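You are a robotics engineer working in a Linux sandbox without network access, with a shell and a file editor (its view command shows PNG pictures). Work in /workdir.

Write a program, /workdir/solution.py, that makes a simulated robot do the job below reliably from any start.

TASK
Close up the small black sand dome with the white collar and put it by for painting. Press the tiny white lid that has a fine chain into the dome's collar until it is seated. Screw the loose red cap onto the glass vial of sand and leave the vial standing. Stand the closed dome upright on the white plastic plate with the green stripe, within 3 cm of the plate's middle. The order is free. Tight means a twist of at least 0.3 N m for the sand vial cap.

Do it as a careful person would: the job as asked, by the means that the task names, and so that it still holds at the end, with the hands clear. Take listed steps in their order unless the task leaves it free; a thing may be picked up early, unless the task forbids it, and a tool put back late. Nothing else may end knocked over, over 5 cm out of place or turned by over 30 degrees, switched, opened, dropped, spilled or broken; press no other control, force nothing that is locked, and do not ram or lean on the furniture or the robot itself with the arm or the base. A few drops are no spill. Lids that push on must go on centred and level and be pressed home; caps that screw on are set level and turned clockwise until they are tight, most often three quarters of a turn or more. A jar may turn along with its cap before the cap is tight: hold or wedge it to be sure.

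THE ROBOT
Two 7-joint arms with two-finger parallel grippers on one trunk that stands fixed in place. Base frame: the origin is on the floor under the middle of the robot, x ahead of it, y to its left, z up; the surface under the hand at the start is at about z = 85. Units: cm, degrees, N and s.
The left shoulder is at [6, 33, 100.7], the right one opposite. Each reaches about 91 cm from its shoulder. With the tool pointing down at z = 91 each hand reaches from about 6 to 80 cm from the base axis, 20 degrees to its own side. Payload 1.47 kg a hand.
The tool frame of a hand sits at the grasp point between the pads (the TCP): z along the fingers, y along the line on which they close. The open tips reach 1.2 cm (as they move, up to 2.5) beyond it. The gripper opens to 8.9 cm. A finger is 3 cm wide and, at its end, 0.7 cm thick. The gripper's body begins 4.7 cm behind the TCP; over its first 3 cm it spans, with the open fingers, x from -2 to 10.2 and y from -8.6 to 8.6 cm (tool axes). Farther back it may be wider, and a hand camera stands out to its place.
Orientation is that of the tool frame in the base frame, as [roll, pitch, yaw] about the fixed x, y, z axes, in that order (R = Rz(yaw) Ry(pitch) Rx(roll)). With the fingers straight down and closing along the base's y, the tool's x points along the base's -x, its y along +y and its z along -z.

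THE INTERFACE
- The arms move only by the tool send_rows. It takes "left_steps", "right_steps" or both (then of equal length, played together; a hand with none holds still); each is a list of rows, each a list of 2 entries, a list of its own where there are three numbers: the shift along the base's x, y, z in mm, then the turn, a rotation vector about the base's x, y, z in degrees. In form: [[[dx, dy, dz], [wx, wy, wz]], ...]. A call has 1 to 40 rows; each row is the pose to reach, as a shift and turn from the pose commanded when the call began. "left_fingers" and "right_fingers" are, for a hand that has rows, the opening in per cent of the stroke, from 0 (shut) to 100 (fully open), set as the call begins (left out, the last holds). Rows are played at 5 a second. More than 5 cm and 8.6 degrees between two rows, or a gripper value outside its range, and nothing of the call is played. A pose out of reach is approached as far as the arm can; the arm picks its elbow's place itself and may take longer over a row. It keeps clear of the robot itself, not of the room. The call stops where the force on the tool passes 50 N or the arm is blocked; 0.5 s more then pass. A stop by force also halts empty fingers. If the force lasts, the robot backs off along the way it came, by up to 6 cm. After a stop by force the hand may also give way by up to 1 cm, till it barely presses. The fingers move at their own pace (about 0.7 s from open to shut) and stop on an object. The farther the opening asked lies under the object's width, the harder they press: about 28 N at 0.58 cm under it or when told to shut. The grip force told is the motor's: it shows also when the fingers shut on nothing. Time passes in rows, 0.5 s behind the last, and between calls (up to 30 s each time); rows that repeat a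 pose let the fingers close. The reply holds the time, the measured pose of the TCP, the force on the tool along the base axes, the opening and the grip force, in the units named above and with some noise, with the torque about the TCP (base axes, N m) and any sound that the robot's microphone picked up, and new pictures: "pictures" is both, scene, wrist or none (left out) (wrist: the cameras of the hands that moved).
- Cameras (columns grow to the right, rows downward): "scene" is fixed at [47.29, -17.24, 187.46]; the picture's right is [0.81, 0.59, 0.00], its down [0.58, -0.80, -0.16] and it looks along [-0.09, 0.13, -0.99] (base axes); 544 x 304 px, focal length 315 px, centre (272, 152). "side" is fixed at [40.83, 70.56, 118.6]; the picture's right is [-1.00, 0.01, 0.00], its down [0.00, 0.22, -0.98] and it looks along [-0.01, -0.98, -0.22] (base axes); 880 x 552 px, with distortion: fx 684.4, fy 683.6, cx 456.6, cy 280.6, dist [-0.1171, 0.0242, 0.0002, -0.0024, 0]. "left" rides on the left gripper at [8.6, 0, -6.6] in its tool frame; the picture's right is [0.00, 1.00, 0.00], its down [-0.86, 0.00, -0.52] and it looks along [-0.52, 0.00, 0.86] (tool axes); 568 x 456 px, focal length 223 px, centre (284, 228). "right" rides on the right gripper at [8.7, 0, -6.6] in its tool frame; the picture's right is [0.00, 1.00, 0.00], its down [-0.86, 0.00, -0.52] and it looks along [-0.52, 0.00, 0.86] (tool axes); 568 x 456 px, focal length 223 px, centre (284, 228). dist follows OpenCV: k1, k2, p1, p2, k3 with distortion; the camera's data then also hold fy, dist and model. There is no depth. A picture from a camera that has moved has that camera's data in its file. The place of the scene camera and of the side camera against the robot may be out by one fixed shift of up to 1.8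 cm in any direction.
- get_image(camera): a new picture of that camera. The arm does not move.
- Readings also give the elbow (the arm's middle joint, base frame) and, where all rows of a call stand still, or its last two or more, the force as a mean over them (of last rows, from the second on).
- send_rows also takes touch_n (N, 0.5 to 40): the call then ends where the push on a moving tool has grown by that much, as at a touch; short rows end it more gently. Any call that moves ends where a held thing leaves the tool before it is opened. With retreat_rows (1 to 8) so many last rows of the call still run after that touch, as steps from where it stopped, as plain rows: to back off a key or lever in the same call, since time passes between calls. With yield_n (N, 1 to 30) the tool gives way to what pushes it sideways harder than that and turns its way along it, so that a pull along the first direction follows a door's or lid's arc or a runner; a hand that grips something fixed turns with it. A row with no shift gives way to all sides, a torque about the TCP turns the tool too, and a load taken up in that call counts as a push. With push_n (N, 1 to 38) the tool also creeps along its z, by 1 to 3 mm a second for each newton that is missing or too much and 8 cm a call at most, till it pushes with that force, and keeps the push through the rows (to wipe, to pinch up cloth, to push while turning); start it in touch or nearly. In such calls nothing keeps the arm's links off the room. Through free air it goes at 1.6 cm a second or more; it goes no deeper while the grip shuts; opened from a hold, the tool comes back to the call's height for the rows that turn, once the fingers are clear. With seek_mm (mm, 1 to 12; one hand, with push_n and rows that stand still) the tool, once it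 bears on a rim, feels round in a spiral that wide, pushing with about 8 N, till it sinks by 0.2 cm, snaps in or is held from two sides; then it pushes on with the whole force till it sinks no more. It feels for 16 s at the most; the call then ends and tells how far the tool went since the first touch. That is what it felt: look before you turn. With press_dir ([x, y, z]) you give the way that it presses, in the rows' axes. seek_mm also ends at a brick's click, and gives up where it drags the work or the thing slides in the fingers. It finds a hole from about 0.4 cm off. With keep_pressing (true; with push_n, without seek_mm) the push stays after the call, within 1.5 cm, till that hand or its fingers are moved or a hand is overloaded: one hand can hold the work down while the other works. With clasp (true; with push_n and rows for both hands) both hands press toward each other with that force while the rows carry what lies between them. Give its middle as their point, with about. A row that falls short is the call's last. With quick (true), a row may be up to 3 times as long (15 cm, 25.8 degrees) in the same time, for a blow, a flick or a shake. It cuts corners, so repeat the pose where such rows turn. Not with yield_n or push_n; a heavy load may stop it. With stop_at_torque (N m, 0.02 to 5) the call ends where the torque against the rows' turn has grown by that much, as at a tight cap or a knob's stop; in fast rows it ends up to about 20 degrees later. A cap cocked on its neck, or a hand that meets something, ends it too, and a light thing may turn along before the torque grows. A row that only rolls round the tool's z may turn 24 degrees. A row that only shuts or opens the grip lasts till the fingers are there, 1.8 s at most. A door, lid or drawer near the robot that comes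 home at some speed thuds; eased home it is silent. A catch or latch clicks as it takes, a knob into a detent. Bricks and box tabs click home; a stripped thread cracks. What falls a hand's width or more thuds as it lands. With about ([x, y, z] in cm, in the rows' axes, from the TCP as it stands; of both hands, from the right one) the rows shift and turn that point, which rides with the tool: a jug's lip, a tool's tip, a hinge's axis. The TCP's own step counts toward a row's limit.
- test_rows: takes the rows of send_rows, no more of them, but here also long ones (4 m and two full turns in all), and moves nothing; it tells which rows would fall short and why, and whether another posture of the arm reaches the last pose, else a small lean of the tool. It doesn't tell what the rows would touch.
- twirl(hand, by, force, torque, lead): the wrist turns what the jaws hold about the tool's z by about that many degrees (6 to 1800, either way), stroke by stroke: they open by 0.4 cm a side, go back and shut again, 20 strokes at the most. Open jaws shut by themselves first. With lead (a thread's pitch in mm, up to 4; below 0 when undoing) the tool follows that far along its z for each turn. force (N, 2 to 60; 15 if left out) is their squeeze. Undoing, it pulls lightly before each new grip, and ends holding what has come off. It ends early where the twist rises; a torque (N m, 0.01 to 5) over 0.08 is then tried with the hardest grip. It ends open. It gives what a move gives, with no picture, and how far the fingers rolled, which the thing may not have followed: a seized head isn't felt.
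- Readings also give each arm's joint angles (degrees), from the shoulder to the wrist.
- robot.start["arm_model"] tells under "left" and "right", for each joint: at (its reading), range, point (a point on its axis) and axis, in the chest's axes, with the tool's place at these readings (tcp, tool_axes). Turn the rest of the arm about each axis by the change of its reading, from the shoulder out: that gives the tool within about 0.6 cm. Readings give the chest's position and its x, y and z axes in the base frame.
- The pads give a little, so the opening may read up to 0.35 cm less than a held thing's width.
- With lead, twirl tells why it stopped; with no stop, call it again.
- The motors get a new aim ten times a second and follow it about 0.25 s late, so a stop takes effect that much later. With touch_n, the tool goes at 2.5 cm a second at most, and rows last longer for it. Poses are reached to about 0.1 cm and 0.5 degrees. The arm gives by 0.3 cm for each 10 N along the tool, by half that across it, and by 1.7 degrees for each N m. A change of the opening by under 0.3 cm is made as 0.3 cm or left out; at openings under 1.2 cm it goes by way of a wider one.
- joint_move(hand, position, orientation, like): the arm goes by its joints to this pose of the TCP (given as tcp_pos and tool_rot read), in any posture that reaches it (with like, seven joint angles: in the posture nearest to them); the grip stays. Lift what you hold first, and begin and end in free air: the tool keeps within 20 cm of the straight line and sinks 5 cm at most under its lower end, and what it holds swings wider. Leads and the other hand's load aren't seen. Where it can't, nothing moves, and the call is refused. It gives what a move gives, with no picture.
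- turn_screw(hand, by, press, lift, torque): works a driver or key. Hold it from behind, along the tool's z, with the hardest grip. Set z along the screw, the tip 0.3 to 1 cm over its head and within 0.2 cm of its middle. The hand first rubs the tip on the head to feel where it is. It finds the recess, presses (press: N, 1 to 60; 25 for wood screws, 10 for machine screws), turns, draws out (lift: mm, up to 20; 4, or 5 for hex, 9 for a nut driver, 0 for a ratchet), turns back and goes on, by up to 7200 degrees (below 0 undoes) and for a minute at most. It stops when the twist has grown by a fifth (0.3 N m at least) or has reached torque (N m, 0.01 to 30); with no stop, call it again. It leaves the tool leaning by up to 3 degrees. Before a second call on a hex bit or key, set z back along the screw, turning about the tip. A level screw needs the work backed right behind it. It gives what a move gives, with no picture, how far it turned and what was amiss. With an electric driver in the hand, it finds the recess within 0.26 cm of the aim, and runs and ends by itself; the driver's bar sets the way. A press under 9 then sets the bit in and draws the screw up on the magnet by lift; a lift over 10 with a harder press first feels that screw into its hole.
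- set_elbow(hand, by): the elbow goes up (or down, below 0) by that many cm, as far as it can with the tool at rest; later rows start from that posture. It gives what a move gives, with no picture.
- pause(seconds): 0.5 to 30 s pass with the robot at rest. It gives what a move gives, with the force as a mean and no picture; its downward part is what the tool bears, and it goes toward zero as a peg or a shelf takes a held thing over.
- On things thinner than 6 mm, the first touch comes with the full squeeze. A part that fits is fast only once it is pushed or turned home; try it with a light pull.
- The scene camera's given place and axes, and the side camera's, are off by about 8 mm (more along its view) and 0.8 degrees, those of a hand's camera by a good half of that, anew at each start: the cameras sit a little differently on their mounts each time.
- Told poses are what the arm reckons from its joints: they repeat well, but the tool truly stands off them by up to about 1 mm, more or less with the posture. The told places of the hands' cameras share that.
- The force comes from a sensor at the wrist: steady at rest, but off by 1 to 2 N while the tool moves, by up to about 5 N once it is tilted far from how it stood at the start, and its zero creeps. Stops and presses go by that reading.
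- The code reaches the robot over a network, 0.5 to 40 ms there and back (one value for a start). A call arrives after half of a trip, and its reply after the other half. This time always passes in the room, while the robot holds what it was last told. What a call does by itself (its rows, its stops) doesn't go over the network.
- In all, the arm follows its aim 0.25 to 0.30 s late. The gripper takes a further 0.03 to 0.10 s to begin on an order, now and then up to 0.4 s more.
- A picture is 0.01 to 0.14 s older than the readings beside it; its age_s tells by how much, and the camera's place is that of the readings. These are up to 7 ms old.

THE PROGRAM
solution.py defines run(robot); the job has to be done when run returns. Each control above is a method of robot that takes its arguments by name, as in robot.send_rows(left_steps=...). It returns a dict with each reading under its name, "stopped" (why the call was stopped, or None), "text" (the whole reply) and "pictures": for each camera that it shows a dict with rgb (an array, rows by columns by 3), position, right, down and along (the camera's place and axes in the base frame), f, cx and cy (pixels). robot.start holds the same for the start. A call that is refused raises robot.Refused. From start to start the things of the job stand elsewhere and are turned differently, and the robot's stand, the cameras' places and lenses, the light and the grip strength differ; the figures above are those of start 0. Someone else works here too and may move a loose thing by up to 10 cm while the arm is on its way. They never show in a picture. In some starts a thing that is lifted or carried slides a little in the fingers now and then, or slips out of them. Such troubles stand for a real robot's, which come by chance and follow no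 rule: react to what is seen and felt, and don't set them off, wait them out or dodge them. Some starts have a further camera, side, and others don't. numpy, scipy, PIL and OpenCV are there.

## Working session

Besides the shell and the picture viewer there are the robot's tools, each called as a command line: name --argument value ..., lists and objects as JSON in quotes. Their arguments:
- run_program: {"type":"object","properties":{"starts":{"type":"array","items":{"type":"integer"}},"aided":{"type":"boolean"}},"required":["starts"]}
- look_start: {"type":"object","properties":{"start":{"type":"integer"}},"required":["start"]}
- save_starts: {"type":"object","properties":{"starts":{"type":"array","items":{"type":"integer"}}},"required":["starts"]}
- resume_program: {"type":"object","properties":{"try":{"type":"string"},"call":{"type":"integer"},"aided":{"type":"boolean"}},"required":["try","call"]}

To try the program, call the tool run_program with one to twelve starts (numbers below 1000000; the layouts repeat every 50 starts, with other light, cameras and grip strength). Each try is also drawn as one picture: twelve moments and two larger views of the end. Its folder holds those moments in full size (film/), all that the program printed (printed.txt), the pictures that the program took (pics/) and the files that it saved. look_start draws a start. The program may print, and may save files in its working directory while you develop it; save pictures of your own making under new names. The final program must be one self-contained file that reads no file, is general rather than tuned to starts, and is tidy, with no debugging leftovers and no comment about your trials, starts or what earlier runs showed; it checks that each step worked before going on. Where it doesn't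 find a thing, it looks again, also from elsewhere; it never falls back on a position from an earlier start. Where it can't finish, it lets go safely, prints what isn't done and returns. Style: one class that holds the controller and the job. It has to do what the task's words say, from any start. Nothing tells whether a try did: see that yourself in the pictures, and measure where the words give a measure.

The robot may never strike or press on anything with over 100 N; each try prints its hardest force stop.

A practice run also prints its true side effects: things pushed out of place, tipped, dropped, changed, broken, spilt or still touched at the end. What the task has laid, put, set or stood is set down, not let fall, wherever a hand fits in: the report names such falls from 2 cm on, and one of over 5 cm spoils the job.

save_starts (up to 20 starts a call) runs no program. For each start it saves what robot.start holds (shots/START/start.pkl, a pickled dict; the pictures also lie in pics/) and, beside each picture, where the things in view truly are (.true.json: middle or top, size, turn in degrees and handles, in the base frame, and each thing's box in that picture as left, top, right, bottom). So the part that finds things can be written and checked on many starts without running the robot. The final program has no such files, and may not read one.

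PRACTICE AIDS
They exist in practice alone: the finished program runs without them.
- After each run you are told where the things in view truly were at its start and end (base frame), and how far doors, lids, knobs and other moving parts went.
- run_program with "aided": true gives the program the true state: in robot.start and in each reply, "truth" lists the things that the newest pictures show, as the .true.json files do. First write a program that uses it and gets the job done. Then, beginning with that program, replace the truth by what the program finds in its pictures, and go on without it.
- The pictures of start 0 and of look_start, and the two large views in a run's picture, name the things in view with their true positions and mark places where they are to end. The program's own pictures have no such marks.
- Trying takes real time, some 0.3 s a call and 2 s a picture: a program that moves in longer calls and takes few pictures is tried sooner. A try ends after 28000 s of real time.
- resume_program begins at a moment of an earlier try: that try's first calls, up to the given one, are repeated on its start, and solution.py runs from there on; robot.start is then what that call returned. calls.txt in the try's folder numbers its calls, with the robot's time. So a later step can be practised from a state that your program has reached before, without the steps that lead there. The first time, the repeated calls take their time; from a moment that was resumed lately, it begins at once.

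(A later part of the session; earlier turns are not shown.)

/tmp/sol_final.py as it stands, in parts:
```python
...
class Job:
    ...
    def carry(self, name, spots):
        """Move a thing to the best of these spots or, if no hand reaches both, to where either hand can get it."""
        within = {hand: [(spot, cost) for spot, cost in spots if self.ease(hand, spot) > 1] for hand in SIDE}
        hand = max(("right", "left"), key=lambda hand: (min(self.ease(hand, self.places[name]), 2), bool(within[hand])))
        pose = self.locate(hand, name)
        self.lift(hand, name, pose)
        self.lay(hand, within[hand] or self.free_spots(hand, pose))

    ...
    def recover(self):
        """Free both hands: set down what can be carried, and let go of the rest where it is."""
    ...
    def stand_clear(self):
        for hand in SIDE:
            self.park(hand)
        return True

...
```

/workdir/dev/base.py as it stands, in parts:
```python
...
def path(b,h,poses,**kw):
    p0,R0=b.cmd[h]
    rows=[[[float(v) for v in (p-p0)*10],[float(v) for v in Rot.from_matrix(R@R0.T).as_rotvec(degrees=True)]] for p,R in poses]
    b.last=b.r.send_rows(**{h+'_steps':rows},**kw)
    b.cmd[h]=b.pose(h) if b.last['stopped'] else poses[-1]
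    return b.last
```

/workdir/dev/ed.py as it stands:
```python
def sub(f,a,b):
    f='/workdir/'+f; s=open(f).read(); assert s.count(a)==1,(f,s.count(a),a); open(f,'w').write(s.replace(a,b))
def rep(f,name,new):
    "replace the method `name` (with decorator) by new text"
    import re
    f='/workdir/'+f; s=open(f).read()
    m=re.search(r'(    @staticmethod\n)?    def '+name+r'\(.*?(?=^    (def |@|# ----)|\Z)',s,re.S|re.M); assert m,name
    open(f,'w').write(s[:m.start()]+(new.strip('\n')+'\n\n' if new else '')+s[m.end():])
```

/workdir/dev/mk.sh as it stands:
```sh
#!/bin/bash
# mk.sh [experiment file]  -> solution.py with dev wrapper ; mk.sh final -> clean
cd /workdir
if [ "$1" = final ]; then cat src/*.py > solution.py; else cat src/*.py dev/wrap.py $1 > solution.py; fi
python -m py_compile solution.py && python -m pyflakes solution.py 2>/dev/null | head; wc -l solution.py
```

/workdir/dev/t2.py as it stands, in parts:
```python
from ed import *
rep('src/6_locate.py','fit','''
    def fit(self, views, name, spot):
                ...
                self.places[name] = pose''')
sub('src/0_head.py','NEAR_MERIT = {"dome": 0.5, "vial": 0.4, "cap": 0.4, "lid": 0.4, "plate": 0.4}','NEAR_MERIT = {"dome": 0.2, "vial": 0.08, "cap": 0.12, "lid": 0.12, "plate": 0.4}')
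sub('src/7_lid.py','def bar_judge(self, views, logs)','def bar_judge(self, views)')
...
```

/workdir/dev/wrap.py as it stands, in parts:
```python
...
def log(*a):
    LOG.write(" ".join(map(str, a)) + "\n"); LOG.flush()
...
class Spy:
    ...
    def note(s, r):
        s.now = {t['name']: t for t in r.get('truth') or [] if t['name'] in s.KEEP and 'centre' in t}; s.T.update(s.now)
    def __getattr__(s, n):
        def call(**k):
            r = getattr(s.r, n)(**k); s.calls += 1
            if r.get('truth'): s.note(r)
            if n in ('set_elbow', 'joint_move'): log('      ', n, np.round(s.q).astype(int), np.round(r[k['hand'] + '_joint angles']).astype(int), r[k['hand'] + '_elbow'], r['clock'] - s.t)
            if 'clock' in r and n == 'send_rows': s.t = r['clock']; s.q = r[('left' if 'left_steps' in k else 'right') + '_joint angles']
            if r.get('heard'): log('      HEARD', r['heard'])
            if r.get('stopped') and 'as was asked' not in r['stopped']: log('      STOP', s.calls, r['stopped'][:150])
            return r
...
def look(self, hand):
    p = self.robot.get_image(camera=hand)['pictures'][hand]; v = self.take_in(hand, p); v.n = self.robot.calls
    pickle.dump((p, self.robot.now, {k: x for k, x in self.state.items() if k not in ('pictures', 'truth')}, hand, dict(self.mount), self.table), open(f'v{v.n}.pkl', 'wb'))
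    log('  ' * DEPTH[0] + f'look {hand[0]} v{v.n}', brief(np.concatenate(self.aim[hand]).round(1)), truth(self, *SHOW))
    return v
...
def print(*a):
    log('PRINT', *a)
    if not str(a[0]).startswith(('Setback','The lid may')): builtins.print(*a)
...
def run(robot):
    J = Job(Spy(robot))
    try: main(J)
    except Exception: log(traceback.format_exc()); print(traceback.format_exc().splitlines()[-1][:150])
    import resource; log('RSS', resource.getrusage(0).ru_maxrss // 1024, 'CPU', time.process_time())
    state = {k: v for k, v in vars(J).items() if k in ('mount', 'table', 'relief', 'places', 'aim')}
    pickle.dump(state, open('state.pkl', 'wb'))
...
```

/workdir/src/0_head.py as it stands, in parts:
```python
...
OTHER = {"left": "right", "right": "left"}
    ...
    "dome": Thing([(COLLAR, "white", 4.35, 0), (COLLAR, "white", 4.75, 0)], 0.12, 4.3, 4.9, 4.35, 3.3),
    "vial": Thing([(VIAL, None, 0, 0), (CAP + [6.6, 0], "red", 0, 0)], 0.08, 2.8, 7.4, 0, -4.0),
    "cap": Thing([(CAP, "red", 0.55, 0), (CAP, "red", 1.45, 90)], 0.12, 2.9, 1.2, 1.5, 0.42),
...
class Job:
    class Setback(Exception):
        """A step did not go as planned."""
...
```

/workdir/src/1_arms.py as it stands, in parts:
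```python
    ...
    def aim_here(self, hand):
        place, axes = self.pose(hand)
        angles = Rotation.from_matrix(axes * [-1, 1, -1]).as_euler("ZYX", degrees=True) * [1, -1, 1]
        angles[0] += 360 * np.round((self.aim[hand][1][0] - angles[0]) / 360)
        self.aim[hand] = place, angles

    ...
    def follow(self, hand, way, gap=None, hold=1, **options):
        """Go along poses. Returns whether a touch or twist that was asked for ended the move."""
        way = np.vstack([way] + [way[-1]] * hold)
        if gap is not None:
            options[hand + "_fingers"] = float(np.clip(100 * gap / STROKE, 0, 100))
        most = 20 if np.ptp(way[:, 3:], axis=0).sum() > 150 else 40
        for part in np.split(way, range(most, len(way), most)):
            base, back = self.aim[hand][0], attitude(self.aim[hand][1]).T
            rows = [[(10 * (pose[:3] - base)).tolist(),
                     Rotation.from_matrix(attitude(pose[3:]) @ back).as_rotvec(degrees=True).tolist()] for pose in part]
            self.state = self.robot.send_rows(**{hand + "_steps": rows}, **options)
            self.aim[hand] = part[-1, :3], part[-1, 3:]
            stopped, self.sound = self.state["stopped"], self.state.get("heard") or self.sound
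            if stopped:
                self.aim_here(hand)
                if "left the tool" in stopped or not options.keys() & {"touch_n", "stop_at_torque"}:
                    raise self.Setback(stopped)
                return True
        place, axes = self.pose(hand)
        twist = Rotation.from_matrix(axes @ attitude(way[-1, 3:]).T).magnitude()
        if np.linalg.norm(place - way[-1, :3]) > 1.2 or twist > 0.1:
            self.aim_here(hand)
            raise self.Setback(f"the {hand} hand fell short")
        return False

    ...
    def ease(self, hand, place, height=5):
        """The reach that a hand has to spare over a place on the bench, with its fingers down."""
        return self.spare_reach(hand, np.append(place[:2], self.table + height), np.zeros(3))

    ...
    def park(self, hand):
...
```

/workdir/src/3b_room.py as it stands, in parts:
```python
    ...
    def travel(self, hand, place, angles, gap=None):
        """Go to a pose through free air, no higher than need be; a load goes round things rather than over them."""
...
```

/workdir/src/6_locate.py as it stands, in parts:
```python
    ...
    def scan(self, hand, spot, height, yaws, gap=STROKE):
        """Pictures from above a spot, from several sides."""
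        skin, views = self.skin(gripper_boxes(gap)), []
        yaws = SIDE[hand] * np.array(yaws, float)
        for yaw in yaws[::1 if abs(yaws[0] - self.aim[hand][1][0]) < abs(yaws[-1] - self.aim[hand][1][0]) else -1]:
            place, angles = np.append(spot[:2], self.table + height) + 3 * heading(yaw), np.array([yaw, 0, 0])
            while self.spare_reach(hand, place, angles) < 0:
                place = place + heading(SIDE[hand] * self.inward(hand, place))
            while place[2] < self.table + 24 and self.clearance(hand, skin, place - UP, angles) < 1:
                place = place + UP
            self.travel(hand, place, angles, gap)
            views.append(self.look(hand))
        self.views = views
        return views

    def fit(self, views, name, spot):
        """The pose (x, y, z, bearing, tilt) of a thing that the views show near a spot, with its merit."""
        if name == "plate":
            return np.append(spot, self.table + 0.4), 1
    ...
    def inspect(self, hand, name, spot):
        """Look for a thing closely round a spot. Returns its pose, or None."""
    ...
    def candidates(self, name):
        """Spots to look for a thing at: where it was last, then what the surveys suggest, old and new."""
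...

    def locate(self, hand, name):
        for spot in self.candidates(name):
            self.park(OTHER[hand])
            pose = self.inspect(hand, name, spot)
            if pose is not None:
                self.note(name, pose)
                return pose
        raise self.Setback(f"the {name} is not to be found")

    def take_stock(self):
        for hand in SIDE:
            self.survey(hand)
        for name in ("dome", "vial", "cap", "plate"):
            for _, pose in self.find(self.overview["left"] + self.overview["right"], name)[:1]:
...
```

```bash
cd /workdir; for s in 30 36 214 226 37 204 219 223; do echo "== $s"; grep -h "PRINT Setback\|SETUP" runs/092_start$s/log.txt | sort | uniq -c; done; awk '/vial set at/{f=1} f' runs/092_start223/log.txt | grep -v "^ *mv\|joint_move\|set_elbow" | sed -n 1,90p | cut -c1-230
```

```text
== 30
== 36
== 214
== 226
== 37
== 204
== 219
      1 PRINT Setback: the cap does not sit on the thread
== 223
      8 PRINT Setback: the vial is not to be found
PRINT vial set at [ 52. -38.]
>take_stock() #45 t=124
  >survey(left) #45 t=124
    look l v47 [ 46.  24. 109.  10.   0.   0.] [dome [36.7, 10.9, 87.2] tilt=0] [vial [52.0, -38.1, 88.3] tilt=0] [plate [37.0, -11.6, 85.2] tilt=0] [lid [68.6, 21.3, 86.0] tilt=76]
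    look l v49 [ 62.  26. 109.  70. -25.   0.] [dome [36.7, 10.9, 87.2] tilt=0] [vial [52.0, -38.1, 88.3] tilt=0] [plate [37.0, -11.6, 85.2] tilt=0] [lid [68.6, 21.3, 86.0] tilt=76]
    look l v51 [ 60.  10. 109.  30.  10.   0.] [dome [36.7, 10.9, 87.2] tilt=0] [vial [52.0, -38.1, 88.3] tilt=0] [plate [37.0, -11.6, 85.2] tilt=0] [lid [68.6, 21.3, 86.0] tilt=76]
    look l v53 [ 52.  16. 109. 150. -10.   0.] [dome [36.7, 10.9, 87.2] tilt=0] [vial [52.0, -38.1, 88.3] tilt=0] [plate [37.0, -11.6, 85.2] tilt=0] [lid [68.6, 21.3, 86.0] tilt=76]
    look l v55 [ 44.   2. 109. 100. -25.   0.] [dome [36.7, 10.9, 87.2] tilt=0] [vial [52.0, -38.1, 88.3] tilt=0] [plate [37.0, -11.6, 85.2] tilt=0] [cap [51.0, -18.0, 85.5] tilt=0] [lid [68.6, 21.3, 86.0] tilt=76]
  >survey(right) #55 t=141
    look r v59 [ 46. -24. 109. -10.   0.   0.] [dome [36.7, 10.9, 87.2] tilt=0] [vial [52.0, -38.1, 88.3] tilt=0] [plate [37.0, -11.6, 85.2] tilt=0] [cap [51.0, -18.0, 85.5] tilt=0]
    look r v61 [ 62. -26. 109. -70. -25.   0.] [dome [36.7, 10.9, 87.2] tilt=0] [vial [52.0, -38.1, 88.3] tilt=0] [plate [37.0, -11.6, 85.2] tilt=0] [cap [51.0, -18.0, 85.5] tilt=0]
    look r v63 [ 60. -10. 109. -30.  10.   0.] [dome [36.7, 10.9, 87.2] tilt=0] [vial [52.0, -38.1, 88.3] tilt=0] [plate [37.0, -11.6, 85.2] tilt=0] [cap [51.0, -18.0, 85.5] tilt=0]
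    look r v65 [  52.  -16.  109. -150.  -10.    0.] [dome [36.7, 10.9, 87.2] tilt=0] [vial [52.0, -38.1, 88.3] tilt=0] [plate [37.0, -11.6, 85.2] tilt=0] [cap [51.0, -18.0, 85.5] tilt=0]
    look r v67 [  44.   -2.  109. -100.  -25.    0.] [dome [36.7, 10.9, 87.2] tilt=0] [vial [52.0, -38.1, 88.3] tilt=0] [plate [37.0, -11.6, 85.2] tilt=0] [cap [51.0, -18.0, 85.5] tilt=0]
  <find((<v47>,<v49>,<v51>,<v53>..),dome) = ((0.85,[36.78 10.85 89.34  0.    0.  ]),(0.05,[ 27.32 -27.1   89.37   0.     0.  ]),(0.02,[26.52 28.36 89.38  0.    0.  ]),(-0.01,[ 30.19 -35.07  89.38   0.     0.  ])..) (1.4s)
  <find((<v47>,<v49>,<v51>,<v53>..),vial) = ((0.17,[ 52.06 -38.06  85.03   0.     0.  ]),(0.12,[72.29 26.25 85.03  0.    0.  ]),(0.06,[ 77.52 -27.58  85.03   0.     0.  ]),(0.05,[ 68.7  -11.44  85.06   0.     0.  ])..) (2.0s)
  <find((<v47>,<v49>,<v51>,<v53>..),cap) = ((0.32,[ 51.04 -18.04  85.63   0.     0.  ])) (0.8s)
  <find((<v47>,<v49>,<v51>,<v53>..),plate) = ((0.88,[ 37.2  -11.6   85.44]),(0.24,[61.8  20.   85.44]),(0.22,[ 61.   -54.    85.44]),(0.18,[67.6  15.8  85.44])) (0.4s)
<take_stock = True (40.0s)
>cap_vial() #67 t=182
  >locate(left,vial) #67 t=182
    >inspect(left,vial,[ 52.06 -38.06  85.03   0.     0.  ]) #69 t=210
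      look l v71 [ 43.7 -21.   97.   50.    0.    0. ] [dome [36.7, 10.9, 87.2] tilt=0] [vial [52.0, -38.1, 88.3] tilt=0] [plate [37.0, -11.6, 85.2] tilt=0] [cap [51.0, -18.0, 85.5] tilt=0]
      look l v73 [ 41.5 -22.3  97.  130.    0.    0. ] [dome [36.7, 10.9, 87.2] tilt=0] [vial [52.0, -38.1, 88.3] tilt=0] [plate [37.0, -11.6, 85.2] tilt=0] [cap [51.0, -18.0, 85.5] tilt=0]
      look l v75 [ 39.7 -23.3  97.  210.    0.    0. ] [dome [36.7, 10.9, 87.2] tilt=0] [vial [52.0, -38.1, 88.3] tilt=0] [plate [37.0, -11.6, 85.2] tilt=0] [cap [51.0, -18.0, 85.5] tilt=0]
      <find((<v71>,<v73>,<v75>),vial,[ 52.06 -38.06],13) = ((0.02,[ 51.7  -36.19  85.11   0.     0.  ])) (0.4s)
    <find((<v47>,<v49>,<v51>,<v53>..),vial) = ((0.17,[ 52.06 -38.06  85.03   0.     0.  ]),(0.12,[72.29 26.24 85.03  0.    0.  ]),(0.07,[74.   34.35 85.06  0.    0.  ]),(0.06,[ 77.53 -27.59  85.03   0.     0.  ])..) (2.1s)
    >inspect(left,vial,[ 52.06 -38.06  85.03   0.     0.  ]) #75 t=223
      look l v77 [ 39.7 -23.3  97.  210.    0.    0. ] [dome [36.7, 10.9, 87.2] tilt=0] [vial [52.0, -38.1, 88.3] tilt=0] [plate [37.0, -11.6, 85.2] tilt=0] [cap [51.0, -18.0, 85.5] tilt=0]
      look l v79 [ 41.5 -22.3  97.  130.    0.    0. ] [dome [36.7, 10.9, 87.2] tilt=0] [vial [52.0, -38.1, 88.3] tilt=0] [plate [37.0, -11.6, 85.2] tilt=0] [cap [51.0, -18.0, 85.5] tilt=0]
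      look l v81 [ 43.7 -21.   97.   50.    0.    0. ] [dome [36.7, 10.9, 87.2] tilt=0] [vial [52.0, -38.1, 88.3] tilt=0] [plate [37.0, -11.6, 85.2] tilt=0] [cap [51.0, -18.0, 85.5] tilt=0]
      <find((<v77>,<v79>,<v81>),vial,[ 52.06 -38.06],13) = ((0.02,[ 50.7  -36.14  85.     0.     0.  ])) (0.4s)
    >inspect(left,vial,[72.29 26.24 85.03  0.    0.  ]) #81 t=235
      look l v83 [72.2 28.7 99.  50.   0.   0. ] [dome [36.7, 10.9, 87.2] tilt=0] [vial [52.0, -38.1, 88.3] tilt=0] [plate [37.0, -11.6, 85.2] tilt=0] [lid [68.6, 21.3, 86.0] tilt=76]
      look l v85 [ 70.4  28.5  97.  130.    0.    0. ] [dome [36.7, 10.9, 87.2] tilt=0] [vial [52.0, -38.1, 88.3] tilt=0] [plate [37.0, -11.6, 85.2] tilt=0] [lid [68.6, 21.3, 86.0] tilt=76] [toggle [66.9, 20.4, 85.6] axis=[0.19, 0
      look l v87 [ 69.7  24.7  97.  210.    0.    0. ] [dome [36.7, 10.9, 87.2] tilt=0] [vial [52.0, -38.1, 88.3] tilt=0] [plate [37.0, -11.6, 85.2] tilt=0] [lid [68.6, 21.3, 86.0] tilt=76] [toggle [66.9, 20.4, 85.6] axis=[0.19, 0
      <find((<v83>,<v85>,<v87>),vial,[72.29 26.24],13) = ((0.06,[76.35 22.78 84.9   0.    0.  ]),(0.04,[73.68 26.02 85.09  0.    0.  ]),(0.03,[66.94 25.96 85.02  0.    0.  ]),(0.03,[73.05 29.92 85.07  0.    0.  ])) (1.3s)
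    >inspect(left,vial,[74.   34.35 85.06  0.    0.  ]) #87 t=248
      look l v89 [ 71.4  32.8  97.  210.    0.    0. ] [dome [36.7, 10.9, 87.2] tilt=0] [vial [52.0, -38.1, 88.3] tilt=0] [plate [37.0, -11.6, 85.2] tilt=0] [lid [68.6, 21.3, 86.0] tilt=76]
      look l v91 [ 72.1  36.6  97.  130.    0.    0. ] [dome [36.7, 10.9, 87.2] tilt=0] [vial [52.0, -38.1, 88.3] tilt=0] [plate [37.0, -11.6, 85.2] tilt=0]
      look l v93 [71.9 36.4 97.  50.   0.   0. ] [dome [36.7, 10.9, 87.2] tilt=0] [vial [52.0, -38.1, 88.3] tilt=0] [plate [37.0, -11.6, 85.2] tilt=0]
      <find((<v89>,<v91>,<v93>),vial,[74.   34.35],13) = ((0.06,[72.3  23.59 84.9   0.    0.  ]),(0.05,[79.82 36.86 84.97  0.    0.  ]),(0.04,[74.8  37.37 85.04  0.    0.  ]),(0.02,[65.46 43.17 85.    0.    0.  ])) (1.3s)
    >survey(left) #93 t=258
      look l v95 [ 46.  24. 109.  10.   0.   0.] [dome [36.7, 10.9, 87.2] tilt=0] [vial [52.0, -38.1, 88.3] tilt=0] [plate [37.0, -11.6, 85.2] tilt=0] [lid [68.6, 21.3, 86.0] tilt=76]
      look l v97 [ 62.  26. 109.  70. -25.   0.] [dome [36.7, 10.9, 87.2] tilt=0] [vial [52.0, -38.1, 88.3] tilt=0] [plate [37.0, -11.6, 85.2] tilt=0] [lid [68.6, 21.3, 86.0] tilt=76]
      look l v100 [ 60.  10. 109.  30.  10.   0.] [dome [36.7, 10.9, 87.2] tilt=0] [vial [52.0, -38.1, 88.3] tilt=0] [plate [37.0, -11.6, 85.2] tilt=0] [lid [68.6, 21.3, 86.0] tilt=76]
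      look l v102 [ 52.  16. 109. 150. -10.   0.] [dome [36.7, 10.9, 87.2] tilt=0] [vial [52.0, -38.1, 88.3] tilt=0] [plate [37.0, -11.6, 85.2] tilt=0] [lid [68.6, 21.3, 86.0] tilt=76]
      look l v104 [ 44.   2. 109. 100. -25.   0.] [dome [36.7, 10.9, 87.2] tilt=0] [vial [52.0, -38.1, 88.3] tilt=0] [plate [37.0, -11.6, 85.2] tilt=0] [cap [51.0, -18.0, 85.5] tilt=0] [lid [68.6, 21.3, 86.0] tilt=76]
    >survey(right) #104 t=277
      look r v108 [ 46. -24. 109. -10.   0.   0.] [dome [36.7, 10.9, 87.2] tilt=0] [vial [52.0, -38.1, 88.3] tilt=0] [plate [37.0, -11.6, 85.2] tilt=0] [cap [51.0, -18.0, 85.5] tilt=0]
      look r v110 [ 62. -26. 109. -70. -25.   0.] [dome [36.7, 10.9, 87.2] tilt=0] [vial [52.0, -38.1, 88.3] tilt=0] [plate [37.0, -11.6, 85.2] tilt=0] [cap [51.0, -18.0, 85.5] tilt=0]
      look r v112 [ 60. -10. 109. -30.  10.   0.] [dome [36.7, 10.9, 87.2] tilt=0] [vial [52.0, -38.1, 88.3] tilt=0] [plate [37.0, -11.6, 85.2] tilt=0] [cap [51.0, -18.0, 85.5] tilt=0]
      look r v114 [  52.  -16.  109. -150.  -10.    0.] [dome [36.7, 10.9, 87.2] tilt=0] [vial [52.0, -38.1, 88.3] tilt=0] [plate [37.0, -11.6, 85.2] tilt=0] [cap [51.0, -18.0, 85.5] tilt=0]
      look r v116 [  44.   -2.  109. -100.  -25.    0.] [dome [36.7, 10.9, 87.2] tilt=0] [vial [52.0, -38.1, 88.3] tilt=0] [plate [37.0, -11.6, 85.2] tilt=0] [cap [51.0, -18.0, 85.5] tilt=0]
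    <find((<v95>,<v97>,<v100>,<v102>..),vial) = ((0.17,[ 52.06 -38.08  85.03   0.     0.  ]),(0.12,[72.32 26.39 85.02  0.    0.  ]),(0.06,[ 77.45 -27.48  85.04   0.     0.  ]),(0.05,[ 68.77 -11.52  85.     0.     0.  ])..) (2.1s)
    >inspect(left,vial,[ 52.06 -38.08  85.03   0.     0.  ]) #118 t=335
      look l v121 [ 43.7 -21.   97.   50.    0.    0. ] [dome [36.7, 10.9, 87.2] tilt=0] [vial [52.0, -38.1, 88.3] tilt=0] [plate [37.0, -11.6, 85.2] tilt=0] [cap [51.0, -18.0, 85.5] tilt=0]
      look l v123 [ 41.5 -22.3  97.  130.    0.    0. ] [dome [36.7, 10.9, 87.2] tilt=0] [vial [52.0, -38.1, 88.3] tilt=0] [plate [37.0, -11.6, 85.2] tilt=0] [cap [51.0, -18.0, 85.5] tilt=0]
      look l v125 [ 39.7 -23.3  97.  210.    0.    0. ] [dome [36.7, 10.9, 87.2] tilt=0] [vial [52.0, -38.1, 88.3] tilt=0] [plate [37.0, -11.6, 85.2] tilt=0] [cap [51.0, -18.0, 85.5] tilt=0]
      <find((<v121>,<v123>,<v125>),vial,[ 52.06 -38.08],13) = ((0.03,[ 50.57 -36.14  84.93   0.     0.  ])) (0.4s)
    >inspect(left,vial,[72.32 26.39 85.02  0.    0.  ]) #125 t=349
      look l v127 [ 69.7  24.9  97.  210.    0.    0. ] [dome [36.7, 10.9, 87.2] tilt=0] [vial [52.0, -38.1, 88.3] tilt=0] [plate [37.0, -11.6, 85.2] tilt=0] [lid [68.6, 21.3, 86.0] tilt=76] [toggle [66.9, 20.4, 85.6] axis=[0.19, 
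      look l v129 [ 70.4  28.7  98.  130.    0.    0. ] [dome [36.7, 10.9, 87.2] tilt=0] [vial [52.0, -38.1, 88.3] tilt=0] [plate [37.0, -11.6, 85.2] tilt=0] [lid [68.6, 21.3, 86.0] tilt=76] [toggle [66.9, 20.4, 85.6] axis=[0.19, 
      look l v131 [72.3 28.8 99.  50.   0.   0. ] [dome [36.7, 10.9, 87.2] tilt=0] [vial [52.0, -38.1, 88.3] tilt=0] [plate [37.0, -11.6, 85.2] tilt=0] [lid [68.6, 21.3, 86.0] tilt=76]
      <find((<v127>,<v129>,<v131>),vial,[72.32 26.39],13) = ((0.06,[76.36 22.48 84.93  0.    0.  ]),(0.04,[73.69 25.79 85.06  0.    0.  ]),(0.03,[73.14 29.8  85.1   0.    0.  ]),(0.03,[67.57 26.05 85.01  0.    0.  ])) (1.2s)
    >inspect(left,vial,[ 77.45 -27.48  85.04   0.     0.  ]) #131 t=362
      look l v133 [57.4 -7.8 97.  50.   0.   0. ] [dome [36.7, 10.9, 87.2] tilt=0] [vial [52.0, -38.1, 88.3] tilt=0] [plate [37.0, -11.6, 85.2] tilt=0] [cap [51.0, -18.0, 85.5] tilt=0]
      look l v135 [ 56.3  -9.1  97.  130.    0.    0. ] [dome [36.7, 10.9, 87.2] tilt=0] [vial [52.0, -38.1, 88.3] tilt=0] [plate [37.0, -11.6, 85.2] tilt=0] [cap [51.0, -18.0, 85.5] tilt=0]
      look l v137 [ 54.8 -10.9  97.  210.    0.    0. ] [dome [36.7, 10.9, 87.2] tilt=0] [vial [52.0, -38.1, 88.3] tilt=0] [plate [37.0, -11.6, 85.2] tilt=0] [cap [51.0, -18.0, 85.5] tilt=0] [lid [68.6, 21.3, 86.0] tilt=76]
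      <find((<v133>,<v135>,<v137>),vial,[ 77.45 -27.48],13) = () (0.2s)
    !locate Setback('the vial is not to be found') #137
  !cap_vial Setback('the vial is not to be found') #137
PRINT Setback: the vial is not to be found
>recover() #137 t=375
  >let_go(right) #137 t=375
  >unwind(right) #137 t=375
  >let_go(left) #137 t=375
  >unwind(left) #139 t=379
>cap_vial() #139 t=379
  >locate(left,vial) #139 t=379
    >inspect(left,vial,[ 52.06 -38.06  85.03   0.     0.  ]) #139 t=379
      look l v141 [ 39.7 -23.3  97.  210.    0.    0. ] [dome [36.7, 10.9, 87.2] tilt=0] [vial [52.0, -38.1, 88.3] tilt=0] [plate [37.0, -11.6, 85.2] tilt=0] [cap [51.0, -18.0, 85.5] tilt=0]
      look l v143 [ 41.5 -22.3  97.  130.    0.    0. ] [dome [36.7, 10.9, 87.2] tilt=0] [vial [52.0, -38.1, 88.3] tilt=0] [plate [37.0, -11.6, 85.2] tilt=0] [cap [51.0, -18.0, 85.5] tilt=0]
      look l v145 [ 43.7 -21.   97.   50.    0.    0. ] [dome [36.7, 10.9, 87.2] tilt=0] [vial [52.0, -38.1, 88.3] tilt=0] [plate [37.0, -11.6, 85.2] tilt=0] [cap [51.0, -18.0, 85.5] tilt=0]
      <find((<v141>,<v143>,<v145>),vial,[ 52.06 -38.06],13) = ((0.02,[ 51.07 -36.38  84.93   0.     0.  ])) (0.4s)
    <find((<v95>,<v97>,<v100>,<v102>..),vial) = ((0.17,[ 52.06 -38.08  85.03   0.     0.  ]),(0.12,[72.31 26.41 85.02  0.    0.  ]),(0.06,[73.16 33.4  85.01  0.    0.  ]),(0.06,[ 77.68 -27.7   85.04   0.     0.  ])..) (2.0s)
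    >inspect(left,vial,[ 52.06 -38.08  85.03   0.     0.  ]) #145 t=389
      look l v147 [ 43.7 -21.   97.   50.    0.    0. ] [dome [36.7, 10.9, 87.2] tilt=0] [vial [52.0, -38.1, 88.3] tilt=0] [plate [37.0, -11.6, 85.2] tilt=0] [cap [51.0, -18.0, 85.5] tilt=0]
      look l v149 [ 41.5 -22.3  97.  130.    0.    0. ] [dome [36.7, 10.9, 87.2] tilt=0] [vial [52.0, -38.1, 88.3] tilt=0] [plate [37.0, -11.6, 85.2] tilt=0] [cap [51.0, -18.0, 85.5] tilt=0]
      look l v151 [ 39.7 -23.3  97.  210.    0.    0. ] [dome [36.7, 10.9, 87.2] tilt=0] [vial [52.0, -38.1, 88.3] tilt=0] [plate [37.0, -11.6, 85.2] tilt=0] [cap [51.0, -18.0, 85.5] tilt=0]
```

```bash
cd /workdir && cat > /tmp/mer.py <<'EOF'
import re,glob,numpy as np
out={}
for f in sorted(glob.glob('/workdir/runs/0[789]*_start*/log.txt')):
    T={}
    for l in open(f):
        if 'look ' in l:
            for n,x,y in re.findall(r'\[(\w+) \[([-\d.]+), ([-\d.]+)',l): T[n]=(float(x),float(y))
        m=re.search(r'<find\((.*?)\),(dome|vial|cap|lid|plate)(.*?) = (.*)',l)
        if m and m[2] in T:
            c=[(float(a),float(x),float(y)) for a,x,y in re.findall(r'\(([-\d.]+),\[\s*([-\d.]+)\s+([-\d.]+)',m[4])]
            tr=[a for a,x,y in c if np.hypot(x-T[m[2]][0],y-T[m[2]][1])<2.5]; fa=[a for a,x,y in c if np.hypot(x-T[m[2]][0],y-T[m[2]][1])>=2.5]
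            out.setdefault((m[2],'close' if m[3]!=')' else 'over'),[]).append((max(tr,default=np.nan),max(fa,default=0),f.split('/')[-2]))
for k,v in sorted(out.items()):
    t=np.array([x[0] for x in v]); f=np.array([x[1] for x in v])
    print(k,len(v),'true pct',np.nanpercentile(t,[0,2,10,50]).round(2),'missing',np.isnan(t).sum(),'false max',np.sort(f)[-4:],'false>true',(f>t).sum())
v=out[('vial','close')]
print(sorted([x for x in v if x[0]==x[0] and '092_start223' not in x[2]])[:14])
print(sorted([x for x in v if '092_start223' not in x[2]],key=lambda x:-x[1])[:8])
EOF
python /tmp/mer.py
```

```text
('cap', 'close') 48 true pct [0.29 0.35 0.4  0.48] missing 0 false max [0 0 0 0] false>true 0
('cap', 'over') 49 true pct [0.1  0.1  0.24 0.35] missing 0 false max [0.01 0.02 0.02 0.02] false>true 0
('dome', 'close') 277 true pct [0.24 0.28 0.31 0.39] missing 0 false max [0.02 0.02 0.02 0.02] false>true 0
('dome', 'over') 49 true pct [0.37 0.41 0.5  0.75] missing 0 false max [0.06 0.06 0.07 0.07] false>true 0
('lid', 'close') 35 true pct [0.24 0.25 0.26 0.32] missing 0 false max [0.05 0.05 0.05 0.06] false>true 0
('lid', 'over') 34 true pct [0.26 0.26 0.27 0.4 ] missing 0 false max [0.21 0.22 0.23 0.23] false>true 0
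('plate', 'close') 84 true pct [0.56 0.65 0.77 0.87] missing 0 false max [0.21 0.24 0.28 0.3 ] false>true 0
('plate', 'over') 49 true pct [0.76 0.77 0.82 0.89] missing 0 false max [0.31 0.31 0.32 0.46] false>true 0
('vial', 'close') 237 true pct [0.02 0.02 0.11 0.25] missing 51 false max [0.06 0.06 0.06 0.06] false>true 0
('vial', 'over') 70 true pct [0.07 0.07 0.1  0.18] missing 0 false max [0.12 0.12 0.12 0.12] false>true 7
[(0.05, 0.02, '071_start125'), (0.1, 0, '092_start204'), (0.11, 0, '088_start168'), (0.11, 0, '088_start170'), (0.12, 0, '088_start168'), (0.12, 0, '088_start170'), (0.16, 0, '073_start150'), (0.17, 0, '073_start150'), (0.17, 0, '092_start214'), (0.18, 0, '092_start30'), (0.18, 0, '092_start36'), (0.18, 0, '092_start36'), (0.18, 0.02, '078_start159'), (0.18, 0.02, '088_start171')]
[(0.23, 0.06, '072_start125'), (0.39, 0.06, '073_start157'), (nan, 0.06, '089_start174'), (0.25, 0.06, '089_start176'), (0.25, 0.05, '073_start157'), (nan, 0.05, '089_start174'), (0.26, 0.05, '089_start176'), (0.55, 0.05, '089_start176')]
```

```bash
cd /workdir && cat >> /tmp/mer.py <<'EOF'
v=out[('vial','over')]
print(sorted([x for x in v if x[0]<x[1]+0.04]))
v=out[('lid','over')]
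print(sorted([x for x in v if x[0]<x[1]+0.08]))
EOF
python /tmp/mer.py | tail -2; grep -n -B4 "find.*vial.*= ((0.05" runs/071_start125/log.txt | cut -c1-260 | head -12; grep -h "find.*vial) = " runs/089_start174/log.txt runs/089_start176/log.txt | cut -c1-250
```

```text
[(0.07, 0.09, '092_start214'), (0.07, 0.09, '092_start214'), (0.07, 0.09, '092_start214'), (0.07, 0.12, '089_start174'), (0.08, 0.1, '092_start226'), (0.09, 0.1, '092_start226'), (0.09, 0.12, '089_start174'), (0.1, 0.1, '092_start37'), (0.1, 0.1, '092_start37'), (0.12, 0.11, '092_start226'), (0.13, 0.11, '089_start176')]
[(0.26, 0.2, '078_start165')]
2-  >inspect(right,vial,[47.6 13.3 85.   0.   0. ]) #1 t=398
3-    look r v3 [ 49.5  11.   97.  -50.    0.    0. ] [dome [45.9, 2.4, 87.2] tilt=0] [vial [47.6, 13.3, 88.3] tilt=0] [plate [34.7, -28.1, 85.2] tilt=0] [lid [45.9, 2.4, 89.3] tilt=0]
4-    look r v5 [  45.7   11.    97.  -130.     0.     0. ] [dome [45.9, 2.4, 87.2] tilt=0] [vial [47.6, 13.3, 88.3] tilt=0] [plate [34.7, -28.1, 85.2] tilt=0] [lid [45.9, 2.4, 89.3] tilt=0]
5-    look r v7 [  45.    14.8   97.  -210.     0.     0. ] [dome [45.9, 2.4, 87.2] tilt=0] [vial [47.6, 13.3, 88.3] tilt=0] [plate [34.7, -28.1, 85.2] tilt=0] [lid [45.9, 2.4, 89.3] tilt=0]
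6:    <find((<v3>,<v5>,<v7>),vial,[47.6 13.3],13) = ((0.05,[46.94 13.   85.09  0.    0.  ]),(0.02,[46.77  7.82 84.95  0.    0.  ])) (0.7s)
  <find((<v4>,<v6>,<v8>,<v10>..),vial) = ((0.12,[71.91 31.44 84.94  0.    0.  ]),(0.07,[31.72  7.98 84.87  0.    0.  ]),(0.05,[69.74 -7.75 84.82  0.    0.  ]),(0.04,[72.31 41.32 84.91  0.    0.  ])..) (2.4s)
    <find((<v4>,<v6>,<v8>,<v10>..),vial) = ((0.12,[71.78 31.26 85.09  0.    0.  ]),(0.09,[31.69  7.95 85.04  0.    0.  ]),(0.05,[69.52 -7.7  84.95  0.    0.  ]),(0.04,[72.11 41.23 85.09  0.    0.  ])..) (2.0s)
  <find((<v3>,<v5>,<v8>,<v10>..),vial) = ((0.13,[31.59 10.31 84.98  0.    0.  ]),(0.11,[67.   26.52 85.05  0.    0.  ]),(0.07,[69.42 46.98 84.97  0.    0.  ]),(0.06,[68.55 33.86 85.03  0.    0.  ])..) (2.1s)
```

```bash
cd /workdir && cat > dev/exp_rebase.py <<'EOF'

def main(J):
    J.stand_clear()
    R = J.robot
    def show(t, s): log(t, s['left_tcp_pos'], s['left_tool_rot'], [l for l in s['text'].splitlines() if 'reach' in l or 'command' in l], [k for k in s if 'reach' in k])
    J.travel('left', np.array([70., 10, 105]), np.array([90., 0, 0]))
    show('start', J.state)
    s = R.send_rows(left_steps=[[[10 * k, 0, 0], [0, 0, 0]] for k in range(1, 9)]); show('out 8', s)
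    s = R.send_rows(left_steps=[[[-10 * k, 0, 0], [0, 0, 0]] for k in list(range(1, 9)) + [8]]); show('back 8', s)
    s = R.send_rows(left_steps=[[[10 * k, 0, 0], [0, 0, 0]] for k in list(range(1, 13)) + list(range(12, -1, -1)) + [0]]); show('out and back', s)
    s = R.send_rows(left_steps=[[[-10 * k, 0, 0], [0, 0, 0]] for k in [1, 2, 2]]); show('back 2', s)
EOF
dev/mk.sh dev/exp_rebase.py
```

```text
1460 solution.py
```

run_program --starts '[204]' --aided true

```text
start 204: the program ran to its end; ended at 16 s after 5 calls; force stops 0; side effects: none; picture: runs/093_start204/film.png
truly, at the start (base frame, cm): sand dome middle [54.8, 8.5, 87.2], turned -120.0 degrees; sand vial middle [42.8, -21.9, 88.3], turned 72.0 degrees; styrene plate middle [44.4, -5.7, 85.2], turned 5.0 degrees; sand vial cap middle [56.0, -18.0, 85.5], turned -90.0 degrees; brass wire offcut middle [61.0, 1.5, 85.2], turned -88.0 degrees; pin vice middle [61.7, -10.3, 85.4], turned 84.0 degrees; fine paint brush middle [64.9, -22.4, 85.3], turned 82.0 degrees; ruled memo pad middle [69.7, 18.5, 85.2], turned -128.0 degrees
truly, at the end (base frame, cm): sand dome middle [54.8, 8.5, 87.2], turned -120.0 degrees; sand vial middle [42.8, -21.9, 88.3], turned 72.0 degrees; styrene plate middle [44.4, -5.7, 85.2], turned 5.0 degrees; steam dome middle [74.4, 15.6, 89.4], turned -124.0 degrees; glue cap middle [77.2, 23.7, 92.0], turned -78.0 degrees; weathering wash bottle cap middle [84.3, 16.1, 93.0], turned -98.0 degrees; ruled memo pad middle [69.7, 18.5, 85.2], turned -128.0 degrees; cement brush cap middle [80.6, 18.7, 88.3], turned -94.0 degrees; lid chain toggle middle [71.9, 20.4, 85.6], turned to -9.2 degrees (shut 0.0, open 110.0); chained dome lid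 middle [73.6, 21.3, 86.0], turned 19.0 degrees; primer can cap middle [89.3, 11.2, 97.6], turned -98.0 degrees; brass wire offcut middle [61.0, 1.5, 85.2], turned -88.0 degrees; glue bottle middle [77.2, 23.7, 89.1], turned -78.0 degrees; weathering wash bottle middle [84.3, 16.1, 89.1], turned -98.0 degrees; cement bottle middle [80.6, 18.7, 86.9], turned -94.0 degrees; putty tube middle [85.1, 19.9, 89.3], turned -86.0 degrees
truly, parts that move: lid chain toggle turns from 0 (shut) to 110 (open) degrees: -9.2 at the start, -9.2 to -9.2 on the way, -9.2 at the end
<run_path>.Job.Setback: the left hand fell short
```

```bash
cd /workdir && tail -n 8 runs/093_start204/log.txt | cut -c1-420
```

```text
    try: r = _move(self, hand, *a, **k); return r
             ~~~~~^^^^^^^^^^^^^^^^^^^^^
  File "solution.py", line 156, in follow
    raise self.Setback(f"the {hand} hand fell short")
<run_path>.Job.Setback: the left hand fell short

PRINT <run_path>.Job.Setback: the left hand fell short
RSS 186 CPU 0.588993372
```

```bash
cd /workdir && sed -i 's/np.array(\[70., 10, 105\])/np.array([63., 10, 105])/' dev/exp_rebase.py && dev/mk.sh dev/exp_rebase.py
```

```text
1460 solution.py
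```

run_program --starts '[204]' --aided true

```text
start 204: the program ran to its end; ended at 23 s after 9 calls; force stops 0; side effects: none; picture: runs/094_start204/film.png
truly, at the start (base frame, cm): sand dome middle [54.8, 8.5, 87.2], turned -120.0 degrees; sand vial middle [42.8, -21.9, 88.3], turned 72.0 degrees; styrene plate middle [44.4, -5.7, 85.2], turned 5.0 degrees; sand vial cap middle [56.0, -18.0, 85.5], turned -90.0 degrees; brass wire offcut middle [61.0, 1.5, 85.2], turned -88.0 degrees; pin vice middle [61.7, -10.3, 85.4], turned 84.0 degrees; fine paint brush middle [64.9, -22.4, 85.3], turned 82.0 degrees; ruled memo pad middle [69.7, 18.5, 85.2], turned -128.0 degrees
truly, at the end (base frame, cm): sand dome middle [54.8, 8.5, 87.2], turned -120.0 degrees; sand vial middle [42.8, -21.9, 88.3], turned 72.0 degrees; styrene plate middle [44.4, -5.7, 85.2], turned 5.0 degrees; steam dome middle [74.4, 15.6, 89.4], turned -124.0 degrees; ruled memo pad middle [69.7, 18.5, 85.2], turned -128.0 degrees; brass wire offcut middle [61.0, 1.5, 85.2], turned -88.0 degrees; glue cap middle [77.2, 23.7, 92.0], turned -78.0 degrees; lid chain toggle middle [71.9, 20.4, 85.6], turned to -9.2 degrees (shut 0.0, open 110.0); weathering wash bottle cap middle [84.3, 16.1, 93.0], turned -98.0 degrees; cement brush cap middle [80.6, 18.7, 88.3], turned -94.0 degrees; chained dome lid middle [73.6, 21.3, 86.0], turned 19.0 degrees; primer can cap middle [89.3, 11.2, 97.6], turned -98.0 degrees; glue bottle middle [77.2, 23.7, 89.1], turned -78.0 degrees; cement bottle middle [80.6, 18.7, 86.9], turned -94.0 degrees; weathering wash bottle middle [84.3, 16.1, 89.1], turned -98.0 degrees; red marking pen middle [68.7, 27.6, 85.3], turned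 136.0 degrees
truly, parts that move: lid chain toggle turns from 0 (shut) to 110 (open) degrees: -9.2 at the start, -9.2 to -9.2 on the way, -9.2 at the end
```

```bash
cd /workdir && tail -n 7 runs/094_start204/log.txt | cut -c1-520
```

```text
<stand_clear = True (0.0s)
start [63.02, 9.96, 105.06] [-179.9, -0.1, -90.1] [] []
out 8 [67.55, 10.15, 104.99] [-179.9, 0.0, -89.8] ['left hand out of reach, approached as far as the arm can: row 5 (row 5: the arm is stretched; short by 0.5 cm and 0.0 degrees)'] ['left hand out of reach, approached as far as the arm can']
back 8 [59.49, 10.0, 104.99] [-179.9, 0.0, -89.9] [] []
out and back [67.55, 10.0, 104.88] [-180.0, 0.0, -90.0] ['left hand out of reach, approached as far as the arm can: row 9 (row 9: the arm is stretched; short by 1.0 cm and 0.0 degrees)'] ['left hand out of reach, approached as far as the arm can']
back 2 [65.53, 10.08, 104.86] [-179.9, 0.0, -89.9] [] []
RSS 186 CPU 0.52927034
```

```bash
cd /workdir && python - <<'EOF'
import sys; sys.path.insert(0,'dev')
from ed import *
sub('src/1_arms.py','''                    raise self.Setback(stopped)
                return True
''','''                    raise self.Setback(stopped)
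                return True
            if "out of reach" in self.state["text"]:
                self.aim_here(hand)
                break
''')
sub('src/6_locate.py','''            self.travel(hand, place, angles, gap)
            views.append(self.look(hand))
        self.views = views
''','''            try:
                self.travel(hand, place, angles, gap)
            except self.Setback:
                if self.state["stopped"] or np.linalg.norm(self.aim[hand][0] - place) > 6:
                    raise
            views.append(self.look(hand))
        self.views = views
''')
sub('src/6_locate.py','"""Pictures from above a spot, from several sides."""','"""Pictures from above a spot, from several sides, or from as near as the arm gets."""')
rep('src/6_locate.py','locate','''
    def locate(self, hand, name):
        """Find a thing with this hand's camera or, where it is well out of its reach, with the other one."""
        for spot in self.candidates(name):
            eye = max((hand, OTHER[hand]), key=lambda side: min(self.ease(side, spot), -5))
            self.park(OTHER[eye])
            pose = self.inspect(eye, name, spot)
            if pose is not None:
                self.note(name, pose)
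                self.park(OTHER[hand])
                return pose
        raise self.Setback(f"the {name} is not to be found")
''')
sub('src/0_head.py','"red", 0, 0)], 0.08, 2.8','"red", 0, 0)], 0.095, 2.8')
EOF
cat > dev/exp_edge.py <<'EOF'

MOVES = {(37, 11): ('vial', 52, -38), (31, 1): ('dome', 28.5, -30), (34, 0): ('dome', 29, 22), (39, 6): ('dome', 28.5, -8), (55, 8): ('dome', 52, -28),
         (41, 9): ('dome', 50, 28), (40, 7): ('vial', 48, -46), (56, 11): ('dome', 63, 9)}
def main(J):
    J.take_stock()
    key = [k for k in MOVES if np.linalg.norm(J.places['dome'][:2] - k) < 1.0][0]
    name, *xy = MOVES[key]
    spot = np.array([*xy, J.table])
    for k in range(3):
        try:
            if k: J.recover()
            J.carry(name, [(spot, 0)]); break
        except Job.Setback as e: log('SETUP', e)
    J.stand_clear()
    print(name, 'set at', J.places[name][:2].round(1))
    J.robot.start = J.state
    Job(J.robot).run()
EOF
sed -i "s/            if r.get('heard')/            if 'out of reach' in r.get('text', ''): log('      SHORT', s.calls, [l for l in r['text'].splitlines() if 'out of reach' in l])\n&/" dev/wrap.py
dev/mk.sh dev/exp_edge.py
```

```text
1477 solution.py
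```

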